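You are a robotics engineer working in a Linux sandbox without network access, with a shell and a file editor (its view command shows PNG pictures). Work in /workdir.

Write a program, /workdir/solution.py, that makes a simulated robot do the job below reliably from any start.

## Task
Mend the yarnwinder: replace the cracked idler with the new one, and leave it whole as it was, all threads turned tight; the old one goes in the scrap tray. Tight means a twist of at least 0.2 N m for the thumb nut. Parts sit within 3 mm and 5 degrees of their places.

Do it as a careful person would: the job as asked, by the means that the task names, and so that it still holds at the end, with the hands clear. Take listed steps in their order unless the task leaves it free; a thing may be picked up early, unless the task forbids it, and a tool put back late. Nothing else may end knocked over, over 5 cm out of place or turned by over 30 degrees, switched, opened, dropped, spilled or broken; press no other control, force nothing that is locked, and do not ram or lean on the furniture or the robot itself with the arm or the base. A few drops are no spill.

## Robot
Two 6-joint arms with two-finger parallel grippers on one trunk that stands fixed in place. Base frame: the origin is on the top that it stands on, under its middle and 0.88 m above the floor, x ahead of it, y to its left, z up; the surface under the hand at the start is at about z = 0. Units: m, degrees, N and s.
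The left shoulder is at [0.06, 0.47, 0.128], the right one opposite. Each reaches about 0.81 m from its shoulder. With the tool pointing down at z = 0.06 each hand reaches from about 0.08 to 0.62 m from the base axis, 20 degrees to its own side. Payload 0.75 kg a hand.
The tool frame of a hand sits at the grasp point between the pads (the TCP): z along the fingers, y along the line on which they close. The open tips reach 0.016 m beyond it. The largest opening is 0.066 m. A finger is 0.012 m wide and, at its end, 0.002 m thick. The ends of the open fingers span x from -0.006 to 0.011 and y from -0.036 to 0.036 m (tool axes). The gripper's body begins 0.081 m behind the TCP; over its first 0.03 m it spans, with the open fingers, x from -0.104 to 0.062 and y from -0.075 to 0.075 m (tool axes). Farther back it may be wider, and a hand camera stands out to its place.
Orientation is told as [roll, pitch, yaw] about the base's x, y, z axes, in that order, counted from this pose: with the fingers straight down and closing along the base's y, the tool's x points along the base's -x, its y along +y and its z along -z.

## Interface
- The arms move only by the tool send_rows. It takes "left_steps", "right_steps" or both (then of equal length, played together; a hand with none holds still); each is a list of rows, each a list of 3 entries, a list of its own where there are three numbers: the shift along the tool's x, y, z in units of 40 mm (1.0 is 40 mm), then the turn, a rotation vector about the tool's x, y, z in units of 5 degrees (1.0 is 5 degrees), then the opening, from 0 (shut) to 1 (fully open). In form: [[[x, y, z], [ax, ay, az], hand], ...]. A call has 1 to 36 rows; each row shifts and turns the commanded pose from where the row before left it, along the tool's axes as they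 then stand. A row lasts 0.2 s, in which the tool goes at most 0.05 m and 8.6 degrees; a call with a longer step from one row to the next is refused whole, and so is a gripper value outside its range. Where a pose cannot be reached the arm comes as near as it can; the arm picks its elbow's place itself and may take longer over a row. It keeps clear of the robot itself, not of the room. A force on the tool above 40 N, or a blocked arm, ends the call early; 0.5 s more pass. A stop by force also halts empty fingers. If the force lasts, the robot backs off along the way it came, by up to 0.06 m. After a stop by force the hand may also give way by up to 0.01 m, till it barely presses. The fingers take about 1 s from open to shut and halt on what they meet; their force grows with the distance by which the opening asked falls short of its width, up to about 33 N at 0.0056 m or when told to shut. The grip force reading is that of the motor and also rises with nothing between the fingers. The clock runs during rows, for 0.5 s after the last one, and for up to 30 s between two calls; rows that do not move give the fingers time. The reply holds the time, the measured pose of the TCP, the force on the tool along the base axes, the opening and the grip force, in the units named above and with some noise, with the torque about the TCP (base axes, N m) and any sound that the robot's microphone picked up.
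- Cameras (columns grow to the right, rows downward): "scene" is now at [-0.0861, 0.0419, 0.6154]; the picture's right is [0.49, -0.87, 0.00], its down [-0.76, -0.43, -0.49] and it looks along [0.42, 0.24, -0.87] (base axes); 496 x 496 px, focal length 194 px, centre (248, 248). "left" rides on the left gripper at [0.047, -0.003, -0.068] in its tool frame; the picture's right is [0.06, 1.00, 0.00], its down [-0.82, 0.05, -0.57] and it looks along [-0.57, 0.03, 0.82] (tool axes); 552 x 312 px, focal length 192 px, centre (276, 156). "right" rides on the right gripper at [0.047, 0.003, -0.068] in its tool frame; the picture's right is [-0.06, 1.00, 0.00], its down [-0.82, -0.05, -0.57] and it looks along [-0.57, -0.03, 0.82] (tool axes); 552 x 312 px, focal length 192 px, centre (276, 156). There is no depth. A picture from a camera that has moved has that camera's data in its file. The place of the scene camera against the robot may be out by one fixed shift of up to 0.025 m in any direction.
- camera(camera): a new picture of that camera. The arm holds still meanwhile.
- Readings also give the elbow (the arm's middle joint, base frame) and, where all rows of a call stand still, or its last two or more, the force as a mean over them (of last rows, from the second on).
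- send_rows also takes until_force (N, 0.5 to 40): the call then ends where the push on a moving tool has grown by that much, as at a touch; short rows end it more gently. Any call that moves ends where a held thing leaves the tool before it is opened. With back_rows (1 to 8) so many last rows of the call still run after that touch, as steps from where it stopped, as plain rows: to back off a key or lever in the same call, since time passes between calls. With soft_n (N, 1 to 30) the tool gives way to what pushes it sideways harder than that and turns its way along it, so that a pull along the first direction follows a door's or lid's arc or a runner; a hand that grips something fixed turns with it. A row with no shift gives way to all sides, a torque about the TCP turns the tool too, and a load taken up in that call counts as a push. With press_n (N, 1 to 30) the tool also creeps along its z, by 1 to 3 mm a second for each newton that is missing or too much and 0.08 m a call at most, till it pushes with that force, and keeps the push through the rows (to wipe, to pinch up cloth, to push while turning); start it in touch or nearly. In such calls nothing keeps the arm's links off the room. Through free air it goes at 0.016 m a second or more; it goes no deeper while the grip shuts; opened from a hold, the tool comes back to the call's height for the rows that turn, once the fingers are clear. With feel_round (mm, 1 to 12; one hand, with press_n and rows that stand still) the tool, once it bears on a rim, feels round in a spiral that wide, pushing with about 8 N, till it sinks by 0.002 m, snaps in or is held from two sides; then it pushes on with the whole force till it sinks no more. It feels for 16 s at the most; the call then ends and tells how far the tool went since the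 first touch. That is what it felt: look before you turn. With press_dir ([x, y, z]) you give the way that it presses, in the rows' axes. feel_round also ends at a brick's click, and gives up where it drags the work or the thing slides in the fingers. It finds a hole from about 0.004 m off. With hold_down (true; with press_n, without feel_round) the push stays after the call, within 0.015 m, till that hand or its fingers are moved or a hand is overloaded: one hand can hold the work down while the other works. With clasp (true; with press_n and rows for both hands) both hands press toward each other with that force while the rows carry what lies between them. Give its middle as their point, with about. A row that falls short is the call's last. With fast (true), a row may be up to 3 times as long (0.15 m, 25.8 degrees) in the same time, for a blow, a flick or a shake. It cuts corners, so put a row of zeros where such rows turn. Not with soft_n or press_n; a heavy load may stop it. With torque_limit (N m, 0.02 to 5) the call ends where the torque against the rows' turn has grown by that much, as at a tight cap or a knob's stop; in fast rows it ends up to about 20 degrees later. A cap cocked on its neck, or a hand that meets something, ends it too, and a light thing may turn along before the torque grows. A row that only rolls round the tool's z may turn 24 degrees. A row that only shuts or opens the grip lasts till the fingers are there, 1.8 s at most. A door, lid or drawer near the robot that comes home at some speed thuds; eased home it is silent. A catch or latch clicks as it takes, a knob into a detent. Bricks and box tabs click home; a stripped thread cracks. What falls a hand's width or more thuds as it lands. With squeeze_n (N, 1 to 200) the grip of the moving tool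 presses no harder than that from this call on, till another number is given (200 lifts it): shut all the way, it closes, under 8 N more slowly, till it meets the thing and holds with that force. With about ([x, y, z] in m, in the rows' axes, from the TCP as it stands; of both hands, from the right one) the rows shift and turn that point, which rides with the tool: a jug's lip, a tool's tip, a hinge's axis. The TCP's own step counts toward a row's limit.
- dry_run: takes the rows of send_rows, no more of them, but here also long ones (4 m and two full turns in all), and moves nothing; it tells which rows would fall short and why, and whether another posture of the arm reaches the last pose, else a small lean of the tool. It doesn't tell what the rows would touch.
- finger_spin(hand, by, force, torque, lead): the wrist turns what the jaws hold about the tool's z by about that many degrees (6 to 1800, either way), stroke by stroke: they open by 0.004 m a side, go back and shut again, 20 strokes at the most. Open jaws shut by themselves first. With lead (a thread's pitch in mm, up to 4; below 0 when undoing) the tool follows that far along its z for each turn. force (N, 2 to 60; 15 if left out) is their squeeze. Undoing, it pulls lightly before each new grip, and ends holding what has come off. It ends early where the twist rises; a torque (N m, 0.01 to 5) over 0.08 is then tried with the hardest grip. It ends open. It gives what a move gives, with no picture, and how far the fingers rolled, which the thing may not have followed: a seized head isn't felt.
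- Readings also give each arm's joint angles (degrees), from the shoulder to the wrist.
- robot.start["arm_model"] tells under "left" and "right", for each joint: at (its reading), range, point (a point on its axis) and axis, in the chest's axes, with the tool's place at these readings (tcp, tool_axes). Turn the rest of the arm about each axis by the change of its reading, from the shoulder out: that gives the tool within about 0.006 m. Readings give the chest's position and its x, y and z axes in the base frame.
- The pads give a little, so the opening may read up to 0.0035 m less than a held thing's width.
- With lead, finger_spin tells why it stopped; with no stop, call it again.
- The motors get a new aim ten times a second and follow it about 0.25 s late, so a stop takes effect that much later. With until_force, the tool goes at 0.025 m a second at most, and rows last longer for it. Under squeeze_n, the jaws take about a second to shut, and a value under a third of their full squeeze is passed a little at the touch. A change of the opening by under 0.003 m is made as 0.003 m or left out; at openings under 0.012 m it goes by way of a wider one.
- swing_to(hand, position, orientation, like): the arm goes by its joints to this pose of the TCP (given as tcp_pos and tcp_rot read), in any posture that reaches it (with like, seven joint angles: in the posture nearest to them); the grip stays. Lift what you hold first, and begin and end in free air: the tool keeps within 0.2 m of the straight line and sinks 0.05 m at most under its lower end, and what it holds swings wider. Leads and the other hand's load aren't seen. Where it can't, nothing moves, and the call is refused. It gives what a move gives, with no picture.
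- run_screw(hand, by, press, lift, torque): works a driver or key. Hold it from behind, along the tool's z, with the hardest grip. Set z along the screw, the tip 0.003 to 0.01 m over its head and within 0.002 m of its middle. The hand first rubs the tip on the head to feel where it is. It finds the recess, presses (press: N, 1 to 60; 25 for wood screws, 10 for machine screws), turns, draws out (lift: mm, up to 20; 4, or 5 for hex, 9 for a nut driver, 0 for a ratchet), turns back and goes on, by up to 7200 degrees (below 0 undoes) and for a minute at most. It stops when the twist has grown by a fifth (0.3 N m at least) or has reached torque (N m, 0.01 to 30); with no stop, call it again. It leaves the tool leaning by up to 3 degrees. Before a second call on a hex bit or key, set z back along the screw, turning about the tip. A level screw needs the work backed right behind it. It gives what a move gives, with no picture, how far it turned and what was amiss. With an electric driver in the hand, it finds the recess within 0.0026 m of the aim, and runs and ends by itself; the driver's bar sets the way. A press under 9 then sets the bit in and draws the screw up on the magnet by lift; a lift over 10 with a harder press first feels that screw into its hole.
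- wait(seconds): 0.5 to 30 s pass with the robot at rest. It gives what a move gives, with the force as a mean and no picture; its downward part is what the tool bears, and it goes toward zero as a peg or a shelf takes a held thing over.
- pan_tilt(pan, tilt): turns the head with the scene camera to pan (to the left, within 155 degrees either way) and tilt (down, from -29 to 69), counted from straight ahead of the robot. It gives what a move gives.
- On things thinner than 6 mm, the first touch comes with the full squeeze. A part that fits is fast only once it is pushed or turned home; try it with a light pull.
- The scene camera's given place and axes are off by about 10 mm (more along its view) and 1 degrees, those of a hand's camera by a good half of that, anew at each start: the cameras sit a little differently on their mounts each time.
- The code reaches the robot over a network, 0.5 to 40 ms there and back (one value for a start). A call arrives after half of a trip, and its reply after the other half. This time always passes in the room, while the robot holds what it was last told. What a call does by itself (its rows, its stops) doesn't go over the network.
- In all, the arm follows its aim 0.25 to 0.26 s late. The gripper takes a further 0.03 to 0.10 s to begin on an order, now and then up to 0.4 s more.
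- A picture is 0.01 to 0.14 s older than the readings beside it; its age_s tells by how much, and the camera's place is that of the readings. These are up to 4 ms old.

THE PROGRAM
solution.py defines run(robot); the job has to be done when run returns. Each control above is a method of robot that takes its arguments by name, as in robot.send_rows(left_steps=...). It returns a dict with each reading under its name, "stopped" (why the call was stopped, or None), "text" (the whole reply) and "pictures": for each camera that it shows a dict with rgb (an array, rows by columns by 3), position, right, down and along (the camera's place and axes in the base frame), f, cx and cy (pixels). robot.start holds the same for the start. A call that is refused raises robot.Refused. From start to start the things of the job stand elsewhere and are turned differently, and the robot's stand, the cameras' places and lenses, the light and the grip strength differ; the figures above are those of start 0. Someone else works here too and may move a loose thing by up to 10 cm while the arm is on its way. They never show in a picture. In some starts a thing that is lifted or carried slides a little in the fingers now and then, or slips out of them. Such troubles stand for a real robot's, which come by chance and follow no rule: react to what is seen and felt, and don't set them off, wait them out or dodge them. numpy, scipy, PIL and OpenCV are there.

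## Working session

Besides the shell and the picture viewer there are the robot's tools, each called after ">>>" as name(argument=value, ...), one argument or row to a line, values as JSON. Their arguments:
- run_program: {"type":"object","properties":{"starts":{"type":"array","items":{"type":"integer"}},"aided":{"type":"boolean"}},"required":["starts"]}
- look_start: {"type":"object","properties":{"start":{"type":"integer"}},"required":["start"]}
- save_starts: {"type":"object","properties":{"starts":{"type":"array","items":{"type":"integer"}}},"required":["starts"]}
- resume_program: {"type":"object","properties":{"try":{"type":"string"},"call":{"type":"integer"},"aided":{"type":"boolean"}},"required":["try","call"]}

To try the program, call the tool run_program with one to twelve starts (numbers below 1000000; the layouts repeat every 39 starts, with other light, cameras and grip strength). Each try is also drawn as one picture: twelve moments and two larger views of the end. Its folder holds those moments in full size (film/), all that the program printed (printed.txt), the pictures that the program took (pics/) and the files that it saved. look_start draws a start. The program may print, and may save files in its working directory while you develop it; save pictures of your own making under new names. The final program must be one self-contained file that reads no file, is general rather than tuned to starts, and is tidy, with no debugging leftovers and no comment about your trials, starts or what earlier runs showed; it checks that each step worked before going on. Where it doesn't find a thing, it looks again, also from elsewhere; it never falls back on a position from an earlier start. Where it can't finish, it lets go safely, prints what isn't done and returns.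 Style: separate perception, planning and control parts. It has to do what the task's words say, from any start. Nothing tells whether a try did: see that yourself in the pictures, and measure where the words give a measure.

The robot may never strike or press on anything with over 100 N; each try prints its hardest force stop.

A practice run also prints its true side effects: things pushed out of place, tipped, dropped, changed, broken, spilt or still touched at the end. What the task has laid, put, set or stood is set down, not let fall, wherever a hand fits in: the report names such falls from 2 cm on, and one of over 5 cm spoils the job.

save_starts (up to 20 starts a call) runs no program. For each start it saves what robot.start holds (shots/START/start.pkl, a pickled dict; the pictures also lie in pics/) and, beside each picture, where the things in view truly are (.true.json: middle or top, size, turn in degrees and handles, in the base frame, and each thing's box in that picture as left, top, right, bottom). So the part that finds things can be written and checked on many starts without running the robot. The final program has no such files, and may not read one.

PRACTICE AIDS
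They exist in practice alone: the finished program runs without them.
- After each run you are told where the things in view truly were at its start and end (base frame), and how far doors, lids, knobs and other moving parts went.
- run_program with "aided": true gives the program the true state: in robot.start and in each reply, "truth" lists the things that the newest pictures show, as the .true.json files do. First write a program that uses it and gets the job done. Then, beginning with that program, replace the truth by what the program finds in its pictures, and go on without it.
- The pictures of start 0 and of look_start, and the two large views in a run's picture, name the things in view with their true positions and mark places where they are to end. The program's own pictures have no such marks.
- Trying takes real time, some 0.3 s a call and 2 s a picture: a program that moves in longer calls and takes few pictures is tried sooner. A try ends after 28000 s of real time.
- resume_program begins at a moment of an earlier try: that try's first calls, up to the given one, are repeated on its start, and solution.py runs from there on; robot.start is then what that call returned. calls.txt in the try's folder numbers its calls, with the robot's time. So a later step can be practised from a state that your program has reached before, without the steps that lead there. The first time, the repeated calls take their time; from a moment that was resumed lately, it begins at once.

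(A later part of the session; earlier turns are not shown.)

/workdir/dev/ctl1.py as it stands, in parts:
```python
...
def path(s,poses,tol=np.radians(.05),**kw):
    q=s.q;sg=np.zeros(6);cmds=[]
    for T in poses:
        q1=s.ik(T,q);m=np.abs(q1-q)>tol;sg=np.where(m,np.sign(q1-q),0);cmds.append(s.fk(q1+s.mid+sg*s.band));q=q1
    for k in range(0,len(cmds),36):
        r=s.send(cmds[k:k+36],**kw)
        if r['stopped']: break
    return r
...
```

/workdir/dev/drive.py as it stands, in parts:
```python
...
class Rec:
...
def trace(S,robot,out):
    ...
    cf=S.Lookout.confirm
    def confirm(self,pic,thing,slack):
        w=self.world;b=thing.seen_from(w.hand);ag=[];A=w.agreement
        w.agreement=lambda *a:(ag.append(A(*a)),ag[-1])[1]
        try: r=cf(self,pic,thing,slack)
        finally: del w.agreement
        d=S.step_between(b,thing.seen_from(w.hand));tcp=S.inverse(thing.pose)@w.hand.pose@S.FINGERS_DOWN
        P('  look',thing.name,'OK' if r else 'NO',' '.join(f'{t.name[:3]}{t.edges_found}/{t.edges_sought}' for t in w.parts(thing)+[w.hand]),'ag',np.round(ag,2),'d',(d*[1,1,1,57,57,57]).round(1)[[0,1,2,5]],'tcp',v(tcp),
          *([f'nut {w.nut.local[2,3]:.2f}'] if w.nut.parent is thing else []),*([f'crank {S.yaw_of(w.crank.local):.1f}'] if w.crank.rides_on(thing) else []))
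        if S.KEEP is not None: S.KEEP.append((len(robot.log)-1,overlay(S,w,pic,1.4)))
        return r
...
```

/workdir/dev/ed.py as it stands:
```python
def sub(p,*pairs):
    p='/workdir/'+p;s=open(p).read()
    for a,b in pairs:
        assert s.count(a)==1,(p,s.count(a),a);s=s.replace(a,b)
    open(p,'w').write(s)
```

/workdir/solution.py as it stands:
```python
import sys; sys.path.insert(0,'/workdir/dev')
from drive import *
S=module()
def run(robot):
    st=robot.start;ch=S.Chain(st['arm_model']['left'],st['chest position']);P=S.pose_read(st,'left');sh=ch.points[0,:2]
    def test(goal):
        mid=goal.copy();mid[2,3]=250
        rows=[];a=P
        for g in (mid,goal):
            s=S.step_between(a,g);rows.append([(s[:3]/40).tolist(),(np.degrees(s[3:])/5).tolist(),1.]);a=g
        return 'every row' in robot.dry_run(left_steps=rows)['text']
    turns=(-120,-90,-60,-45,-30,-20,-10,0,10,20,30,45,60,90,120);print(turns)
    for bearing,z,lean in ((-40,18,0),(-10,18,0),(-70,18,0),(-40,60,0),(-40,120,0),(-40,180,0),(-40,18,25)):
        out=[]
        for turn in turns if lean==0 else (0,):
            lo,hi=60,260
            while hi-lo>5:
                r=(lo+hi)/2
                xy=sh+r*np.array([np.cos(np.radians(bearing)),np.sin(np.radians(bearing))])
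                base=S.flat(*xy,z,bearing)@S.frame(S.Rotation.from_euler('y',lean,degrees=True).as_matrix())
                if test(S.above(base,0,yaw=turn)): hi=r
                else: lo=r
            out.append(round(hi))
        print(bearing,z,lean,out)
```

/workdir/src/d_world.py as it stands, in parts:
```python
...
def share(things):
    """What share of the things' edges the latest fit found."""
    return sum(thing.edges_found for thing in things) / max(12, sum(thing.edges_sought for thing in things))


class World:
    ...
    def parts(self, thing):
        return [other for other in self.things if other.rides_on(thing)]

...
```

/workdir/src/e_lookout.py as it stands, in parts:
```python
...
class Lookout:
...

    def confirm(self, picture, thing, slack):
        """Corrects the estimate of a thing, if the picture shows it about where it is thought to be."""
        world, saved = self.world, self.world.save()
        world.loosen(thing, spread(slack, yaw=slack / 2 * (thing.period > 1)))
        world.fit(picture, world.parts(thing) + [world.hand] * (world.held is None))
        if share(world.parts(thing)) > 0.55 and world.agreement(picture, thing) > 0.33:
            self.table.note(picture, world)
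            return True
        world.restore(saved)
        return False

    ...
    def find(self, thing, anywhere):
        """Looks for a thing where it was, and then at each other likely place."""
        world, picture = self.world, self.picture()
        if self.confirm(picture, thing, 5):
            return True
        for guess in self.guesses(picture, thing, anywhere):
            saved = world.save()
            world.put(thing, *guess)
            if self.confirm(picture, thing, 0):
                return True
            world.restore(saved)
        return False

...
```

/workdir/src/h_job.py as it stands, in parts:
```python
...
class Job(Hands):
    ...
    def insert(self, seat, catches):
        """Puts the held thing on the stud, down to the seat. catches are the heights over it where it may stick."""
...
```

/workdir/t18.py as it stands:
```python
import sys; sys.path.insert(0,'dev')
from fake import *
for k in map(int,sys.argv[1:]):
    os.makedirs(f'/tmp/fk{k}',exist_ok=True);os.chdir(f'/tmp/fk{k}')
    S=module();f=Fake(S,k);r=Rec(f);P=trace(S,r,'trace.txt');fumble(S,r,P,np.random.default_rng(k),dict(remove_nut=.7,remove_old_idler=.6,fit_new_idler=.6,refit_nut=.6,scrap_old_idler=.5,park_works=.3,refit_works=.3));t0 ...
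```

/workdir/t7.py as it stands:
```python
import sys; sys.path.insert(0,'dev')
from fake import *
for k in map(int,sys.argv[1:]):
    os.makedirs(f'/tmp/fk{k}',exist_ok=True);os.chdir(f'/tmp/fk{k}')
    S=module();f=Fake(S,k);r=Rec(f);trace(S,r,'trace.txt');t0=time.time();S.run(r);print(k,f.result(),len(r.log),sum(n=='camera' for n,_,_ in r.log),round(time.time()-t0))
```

```bash
cd /workdir && for d in runs/03[134]_*; do awk -v d=$d '/look/ {if (prev ~ / NO / && $0 ~ / OK /) print d, substr($0,1,120); prev=$0}' $d/trace.txt; done
```

```text
runs/031_start0 [3]   look base OK bas96/120 cov74/74 cra45/46 con32/39 nut17/17 old0/0 han163/167 ag [0.72] d [2.2 0.1 7.6 2.8] tcp [-5
runs/031_start0 [12]   look tray OK tra60/60 han151/162 ag [0.68] d [-0.3  0.1 -0.1  3.1] tcp [  27.9  -16.1  268.4 -145.8    0.4]
runs/031_start0 [14]   look new idler OK new83/83 han134/159 ag [0.7] d [-0.8  0.7  0.4 -0. ] tcp [ -1.1  12.1 272.2  -6.9   0.2]
runs/031_start0 [205]   look base OK bas45/54 new86/88 han145/159 ag [0.69] d [-0.7  1.   0.1  0.4] tcp [-13.  100.6 125.1  -0.1   0.3]
runs/031_start0 [216]   look base OK bas39/48 new89/91 han145/159 ag [0.7] d [-0.2  1.5 -0.   0.7] tcp [ -9.   99.1 122.7  -0.3   0.3]
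runs/031_start0 [226]   look base OK bas41/50 new85/86 han145/159 ag [0.69] d [-0.4  1.2  0.   0.6] tcp [-12.8  99.2 121.   -0.2   0.2]
runs/031_start0 [236]   look base OK bas36/63 new57/71 han145/159 ag [0.75] d [ 2.4  4.   1.2 -0.8] tcp [ -15.4 -105.6  119.4    1.3    
runs/031_start0 [246]   look base OK bas41/49 new85/86 han145/159 ag [0.72] d [ 0.2  1.4 -0.   0.5] tcp [-12.6  98.2 122.8  -0.3   0.4]
runs/031_start0 [276]   look nut OK nut31/33 han157/166 ag [0.38] d [-1.6  0.9  0.1  0. ] tcp [-29.6  78.2 117.9  15.1   0.5]
runs/031_start0 [354]   look nut OK nut23/23 han123/166 ag [0.56] d [-0.   0.4  0.4  0. ] tcp [-14.8  -6.3 120.1  -0.2   8.8]
runs/031_start14 [15]   look new idler OK new82/82 han147/163 ag [0.72] d [0.2 0.2 0.5 0. ] tcp [-42.1  -9.7 191.8 -12.4   0.6]
runs/031_start14 [189]   look base OK bas40/58 new80/81 han149/163 ag [0.64] d [-0.3  0.9 -0.2 -0.2] tcp [-13.8  98.2 124.3   0.3   0.4]
runs/031_start14 [199]   look base OK bas42/58 new83/83 han149/163 ag [0.64] d [-0.4  0.6 -0.2 -0.2] tcp [-12.1  99.3 125.3   0.3   0.7]
runs/031_start14 [209]   look base OK bas44/58 new77/77 han149/163 ag [0.61] d [-0.2  0.4 -0.1 -0.2] tcp [-14.4  98.7 122.6   0.2   0.7]
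runs/031_start14 [218]   look base OK bas45/58 new76/76 han149/163 ag [0.64] d [-0.3  0.2  0.2 -0.1] tcp [-14.6  98.7 123.6   0.1   0.6]
runs/031_start14 [227]   look base OK bas47/60 new78/78 han149/163 ag [0.64] d [-0.3  0.2 -0.1 -0. ] tcp [-14.  100.3 122.9  -0.    1. ]
runs/031_start14 [236]   look tray OK tra22/29 han149/163 ag [0.53] d [-0.1  4.3 -0.4  0.5] tcp [ 47.9  87.9 107.4 -21.5   0.6]
runs/031_start18 [4]   look base OK bas107/119 cov75/75 cra48/48 con32/41 nut16/16 old0/0 han153/160 ag [0.8] d [-1.3  4.2  0.1  1. ] tcp
runs/031_start18 [17]   look new idler OK new77/77 han118/148 ag [0.71] d [-0.6  0.3  0.5 -0. ] tcp [-39.2  -6.3 272.7 -16.9   0.1]
runs/031_start22 [4]   look base OK bas115/129 cov85/85 cra31/31 con32/40 nut15/15 old0/0 han159/162 ag [0.76] d [ 1.4 -2.6  1.7  2.1] tc
runs/031_start27 [13]   look tray OK tra57/60 han139/155 ag [0.68] d [-1.4 -1.1 -1.2 -0.8] tcp [  34.4   42.7  271.9 -149.     0.3]
runs/031_start27 [15]   look new idler OK new76/76 han144/159 ag [0.75] d [ 0.  -0.4  0.5 -0. ] tcp [-53.3   0.4 272.3  -5.7   0.5]
runs/031_start36 [4]   look base OK bas93/120 cov75/75 cra52/52 con35/43 nut17/17 old0/0 han155/163 ag [0.77] d [-0.6 -1.5 -0.9 -0.5] tcp
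runs/031_start36 [13]   look tray OK tra45/56 han152/161 ag [0.7] d [-0.6  0.2  0.1  1.2] tcp [  40.5  -11.7  177.9 -149.     0.8]
runs/031_start36 [15]   look new idler OK new88/88 han153/162 ag [0.74] d [-0.5 -0.   0.6  0.1] tcp [-11.2  21.2 181.4 -10.4   0.1]
runs/031_start9 [3]   look base OK bas75/93 cov56/58 cra22/22 con31/37 nut18/18 old0/0 han125/162 ag [0.81] d [-3.   0.9 -2.5  1.1] tcp 
runs/031_start9 [12]   look tray OK tra39/50 han145/158 ag [0.68] d [-2.6 -0.  -0.  -2.3] tcp [ -27.9   34.4  268.3 -116.6    0.6]
runs/031_start9 [14]   look new idler OK new76/76 han131/155 ag [0.72] d [ 0.2  0.3 -0.2  0. ] tcp [-50.9 -26.  273.1  -5.1   0.4]
runs/033_start0 [3]   look base OK bas75/120 cov75/75 cra42/46 con29/39 nut14/14 old0/0 han166/167 ag [0.72] d [ 2.7 -2.1  8.  -0.2] tcp
runs/033_start0 [12]   look tray OK tra59/60 han152/163 ag [0.68] d [ 0.1  0.2 -0.2  0.8] tcp [  23.9  -17.9  268.3 -146.1    0.5]
runs/033_start0 [14]   look new idler OK new82/82 han135/157 ag [0.7] d [-0.   0.6  0.4  0. ] tcp [  0.1  10.1 272.1  -7.    0.1]
runs/033_start12 [3]   look base OK bas118/124 cov106/106 cra39/40 con34/40 nut15/15 old1/1 han148/168 ag [0.78] d [ 1.5  2.6 -1.2  0.7] 
runs/033_start12 [12]   look tray OK tra33/48 han152/162 ag [0.63] d [1.8 3.9 0.1 2.4] tcp [-34.5  44.7 269.5 -74.3   0.5]
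runs/033_start12 [14]   look new idler OK new75/75 han146/165 ag [0.71] d [-0.6 -0.6 -0.2 -0. ] tcp [-61.6   7.9 269.9  -5.3   0.3]
runs/033_start13 [295]   look nut OK nut19/19 han147/158 ag [0.51] d [-2.2 -1.1 -0.5  0. ] tcp [-133.8  -44.7  238.8   44.6    0.2]
runs/033_start2 [16]   look new idler OK new83/83 han148/156 ag [0.69] d [ 0.4  0.5  0.5 -0. ] tcp [-11.1  -6.8 177.7 -18.    0.4]
runs/033_start4 [3]   look base OK bas101/120 cov75/75 cra46/47 con33/41 nut17/17 old0/0 han145/163 ag [0.78] d [-0.1 -2.2  1.7 -0.7] tc
runs/033_start4 [12]   look tray OK tra40/50 han156/158 ag [0.67] d [-1.3  0.2 -0.4 -1.4] tcp [  -2.2   19.9  270.1 -143.2    0.1]
runs/033_start4 [15]   look new idler OK new88/88 han145/156 ag [0.76] d [ 0.6  0.4 -0.9 -0. ] tcp [-25.9 -22.5 179.9  -3.2   0.3]
runs/033_start6 [3]   look base OK bas109/114 cov68/68 cra38/40 con34/39 nut13/14 old0/0 han158/165 ag [0.8] d [1.9 1.8 0.3 0.6] tcp [-7
runs/033_start6 [11]   look tray OK tra31/56 han147/163 ag [0.66] d [ 1.1  1.3 -0.2  0.6] tcp [  26.1   44.6  177.9 -142.4    0.7]
runs/033_start6 [14]   look new idler OK new79/79 han158/163 ag [0.72] d [ 0.6 -0.4 -0.1 -0. ] tcp [-58.   -6.9 191.4  -0.7   0.3]
runs/033_start6 [228]   look base OK bas102/115 cov52/91 cra15/19 con15/47 new0/0 han159/165 ag [0.83] d [ 0.1 -0.5  0.   0.3] tcp [-12.
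runs/033_start6 [238]   look base OK bas99/111 cov53/87 cra14/17 con17/46 new0/0 han158/165 ag [0.82] d [-0.9 -0.5  0.1 -0.2] tcp [-11.5
runs/033_start6 [249]   look base OK bas101/111 cov57/87 cra21/26 con16/46 new0/0 han159/165 ag [0.84] d [-0.3 -0.2 -0.2 -0.2] tcp [-14.
runs/034_start14 [15]   look new idler OK new82/82 han146/163 ag [0.75] d [0.6 0.2 0.1 0. ] tcp [-39.   -0.  193.3 -27.    0.4]
runs/034_start14 [89]   look nut OK nut18/18 han152/161 ag [0.61] d [-0.2  0.8  0.3  0. ] tcp [ -4.7  30.  158.3 -41.    0.4]
runs/034_start14 [164]   look old idler OK old91/94 han153/165 ag [0.67] d [ 0.9 -0.3 -0.1  0. ] tcp [ -4.4  24.3 156.3 -43.1   0.1]
runs/034_start14 [195]   look new idler OK new104/104 han133/165 ag [0.78] d [ 0.2 -0.3  0.1 -0. ] tcp [ 23.1 -61.3 124.5  12.1   0.7]
runs/034_start16 [3]   look base OK bas99/112 cov72/72 cra38/41 con34/42 nut15/16 old0/0 han141/164 ag [0.73] d [ 1.   1.5 -1.9 -1.1] tcp
runs/034_start16 [13]   look tray OK tra42/54 han155/164 ag [0.67] d [-3.1  0.7  0.1  1.3] tcp [  63.9    8.3  177.9 -165.6    0.7]
runs/034_start16 [16]   look new idler OK new76/76 han149/164 ag [0.76] d [-0.   0.5  0.2  0. ] tcp [-41.5  34.8 273.  -11.9   0.8]
runs/034_start16 [286]   look nut OK nut25/25 han159/163 ag [0.64] d [-0.5  2.1  0.   0. ] tcp [-42.6  43.5 161.2 -72.2   0.2]
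runs/034_start17 [284]   look nut OK nut16/16 han132/161 ag [0.49] d [ 2.4  1.5 -0.2  0. ] tcp [100.5  67.8 240.  -76.1   0.5]
runs/034_start17 [308]   look nut OK nut25/25 han132/160 ag [0.56] d [-0.5  1.5 -0.2 -0. ] tcp [ 14.   44.5 160.2 -70.1   0.1]
runs/034_start17 [415]   look old idler OK old88/88 han155/162 ag [0.66] d [-0.1  0.5  0.2  0. ] tcp [  6.9  53.7 160.3 -71.9   0.7]
runs/034_start18 [4]   look base OK bas100/117 cov74/75 cra46/46 con33/41 nut16/16 old0/0 han154/160 ag [0.79] d [-1.9  2.1  0.2 -1.9] tc
runs/034_start18 [98]   look nut OK nut27/27 han137/153 ag [0.55] d [-0.4  1.3 -0.3  0. ] tcp [  3.6  65.6 161.7 -65.1   0.4]
runs/034_start18 [192]   look new idler OK new91/91 han142/154 ag [0.73] d [0.5 0.9 0.1 0. ] tcp [-38.6 -20.8 161.8  -6.5   0.6]
runs/034_start19 [12]   look tray OK tra48/73 han160/168 ag [0.66] d [-0.8 -1.3 -0.3 -0.4] tcp [  11.    27.8  179.2 -153.4    0.4]
runs/034_start19 [15]   look new idler OK new78/78 han152/164 ag [0.75] d [-0.5 -0.6  0.2 -0. ] tcp [-28.2  -1.8 271.2 -30.9   0.2]
runs/034_start19 [268]   look nut OK nut29/35 han158/167 ag [0.78] d [-0.3  0.3  0.1  0. ] tcp [-46.8  -3.2  96.3  -0.4   0.2]
runs/034_start20 [107]   look tray OK tra38/45 han148/148 ag [0.63] d [ 2.5  0.6 -1.1  0.3] tcp [ 155.4  -59.5  243.2 -127.3    0.7]
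runs/034_start20 [111]   look tray OK tra41/46 han148/148 ag [0.62] d [-0.1  0.1 -0.4 -0. ] tcp [ 157.6  -57.7  243.3 -127.     0.7]
runs/034_start20 [176]   look new idler OK new94/94 han139/145 ag [0.69] d [-0.5 -0.8  0.1 -0. ] tcp [  42.5    0.3  159.1 -135.8    0.5]
runs/034_start21 [17]   look tray OK tra35/50 han144/168 ag [0.63] d [-7.4  9.5 -0.4  1. ] tcp [-37.   15.6 238.5 -31.    0.1]
runs/034_start21 [92]   look nut OK nut26/26 han142/158 ag [0.44] d [ 1.   2.9 -0.1  0.1] tcp [ 14.   59.4 159.8 -73.5   0.1]
runs/034_start22 [4]   look base OK bas143/155 cov85/85 cra41/41 con32/40 nut12/12 old0/0 han157/162 ag [0.76] d [-1.3 -3.9  1.8  2. ] tc
runs/034_start22 [160]   look old idler OK old77/78 han159/162 ag [0.65] d [-1.  -0.6  0.4 -0. ] tcp [-74.1   3.5 133.6  -0.5   0. ]
runs/034_start22 [191]   look new idler OK new62/62 han156/158 ag [0.75] d [-0.2  0.   0.1  0. ] tcp [ 56.5  24.3 120.9 -19.2   0.8]
runs/034_start22 [255]   look cover OK cov43/51 cra23/37 con36/42 han145/151 ag [0.74] d [15.3  9.  14.6 10.7] tcp [  15.2   49.1  222.9 
runs/034_start22 [500]   look old idler OK old91/91 han157/157 ag [0.69] d [-0.4  0.3  0.4 -0. ] tcp [-10.   35.1 160.4 -52.8   0.6]
runs/034_start23 [3]   look base OK bas92/123 cov81/81 cra42/49 con30/38 nut13/13 old0/0 han123/161 ag [0.72] d [-1.5 -4.4  9.6 -1.5] tcp
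runs/034_start23 [12]   look tray OK tra31/56 han160/161 ag [0.64] d [ 2.   2.1 -0.4  6.5] tcp [ 20.9  37.1 177.9 -61.1   0.5]
runs/034_start23 [15]   look new idler OK new78/78 han130/161 ag [0.7] d [0.4 0.4 0.3 0. ] tcp [  2.2  19.6 273.  -21.4   0.3]
runs/034_start23 [85]   look nut OK nut7/11 han139/161 ag [0.62] d [-0.3  2.5 -0.1  0. ] tcp [-36.4  61.2 136.4 -82.9   0.1]
runs/034_start23 [90]   look nut OK nut9/16 han135/161 ag [0.41] d [-0.1 -1.9 -3.   0.2] tcp [-16.   28.8 189.2 -74.7   2.5]
runs/034_start23 [97]   look nut OK nut7/9 han145/153 ag [0.33] d [-1.3 10.9 -0.6  0. ] tcp [  8.    0.7 150.2 -74.7   2.8]
runs/034_start23 [104]   look nut OK nut7/11 han149/156 ag [0.4] d [-2.5  9.  -0.5  0. ] tcp [ -2.4   1.7 145.7 -74.9   0.1]
runs/034_start23 [110]   look nut OK nut25/25 han146/153 ag [0.66] d [-1.9  0.8  0.9 -0. ] tcp [-73.5  -8.3 166.8 -74.7   0.8]
runs/034_start9 [3]   look base OK bas84/93 cov58/58 cra21/21 con31/36 nut18/18 old0/0 han124/162 ag [0.82] d [-6.6  2.3 -3.2  1.1] tcp 
runs/034_start9 [12]   look tray OK tra37/50 han146/159 ag [0.68] d [-1.8 -1.7  0.  -2.2] tcp [ -26.5   33.5  269.7 -116.5    0.5]
runs/034_start9 [14]   look new idler OK new76/76 han131/155 ag [0.7] d [ 0.6 -0.5 -0.4  0. ] tcp [-54.  -11.1 273.6 -20.1   0.6]
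runs/034_start9 [84]   look nut OK nut32/38 han133/161 ag [0.74] d [0.1 0.4 0.8 0. ] tcp [-42.3   3.   98.6  -0.4   0.2]
runs/034_start9 [222]   look new idler OK new96/96 han131/156 ag [0.75] d [ 0.3 -0.2 -0.2  0. ] tcp [   6.9    9.1  160.8 -114.7    0.3]
runs/034_start9 [481]   look base OK bas129/173 cov91/92 cra35/44 con32/42 nut21/29 new0/0 han139/162 ag [0.74] d [0.7 1.3 0.6 0. ] tcp 
```

```bash
cd /workdir && cat > /tmp/e2.py <<'EOF'
import sys; sys.path.insert(0,'dev')
from ed import sub
sub('src/e_lookout.py',
('''    def confirm(self, picture, thing, slack):
''','''    def confirm(self, picture, thing, slack, least=0.55):
'''),
('''        if share(world.parts(thing)) > 0.55 and''','''        if share(world.parts(thing)) > least and'''),
('''            if self.confirm(picture, thing, 0):
''','''            if self.confirm(picture, thing, 0, 0.76 if thing.name in SEATS else 0.55):
'''))
sub('dev/drive.py',
('''    def confirm(self,pic,thing,slack):''','''    def confirm(self,pic,thing,slack,*least):'''),
('''r=cf(self,pic,thing,slack)''','''r=cf(self,pic,thing,slack,*least)'''))
EOF
python3 /tmp/e2.py; (OMP_NUM_THREADS=1 python3 t18.py 3 14 > /tmp/a.txt 2>&1 &) ; OMP_NUM_THREADS=1 python3 t7.py 0 9; sleep 45; cat /tmp/a.txt
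```

```text
[340] The nut is tight at a reading of 0.46 N m.
[370] The yarnwinder is mended.
0 nut:base55 cover:base0 old idler:tray4 new idler:base27 tight 0.34 crank 0.0 372 74 60
[332] The nut is tight at a reading of 0.47 N m.
[361] The yarnwinder is mended.
9 nut:base55 cover:base0 old idler:tray4 new idler:base27 tight 0.35 crank 0.0 363 74 62
   FAKE: fall nut 24.1
[71] Beginning anew, because the nut slipped out of the fingers.
   FAKE: fall old idler 56.9
[149] Beginning anew, because the old idler slipped out of the fingers.
   FAKE: fall new idler 14.3
[192] Beginning anew, because the new idler slipped out of the fingers.
   FAKE: fall cover 34.5
[241] Beginning anew, because the cover slipped out of the fingers.
   FAKE: fall nut 15.0
[297] Beginning anew, because the nut slipped out of the fingers.
[438] The nut is tight at a reading of 0.46 N m.
[467] The yarnwinder is mended.
3 nut:base55 cover:base0 old idler:tray4 new idler:base27 tight 0.34 crank 0.0 469 99 73
   FAKE: fall nut 59.4
[209] Beginning anew, because the nut slipped out of the fingers.
[351] The nut is tight at a reading of 0.47 N m.
   FAKE: fall old idler 48.9
[368] Beginning anew, because the old idler slipped out of the fingers.
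[376] The yarnwinder is mended.
14 nut:base55 cover:base0 old idler:tray4 new idler:base27 tight 0.35 crank 0.0 378 76 62
```

```bash
cd /workdir && cat src/*.py > solution.py && python3 -c "import solution" && cp solution.py dev/solution_v1.py && wc solution.py
```

```text
 1485  8186 73245 solution.py
```

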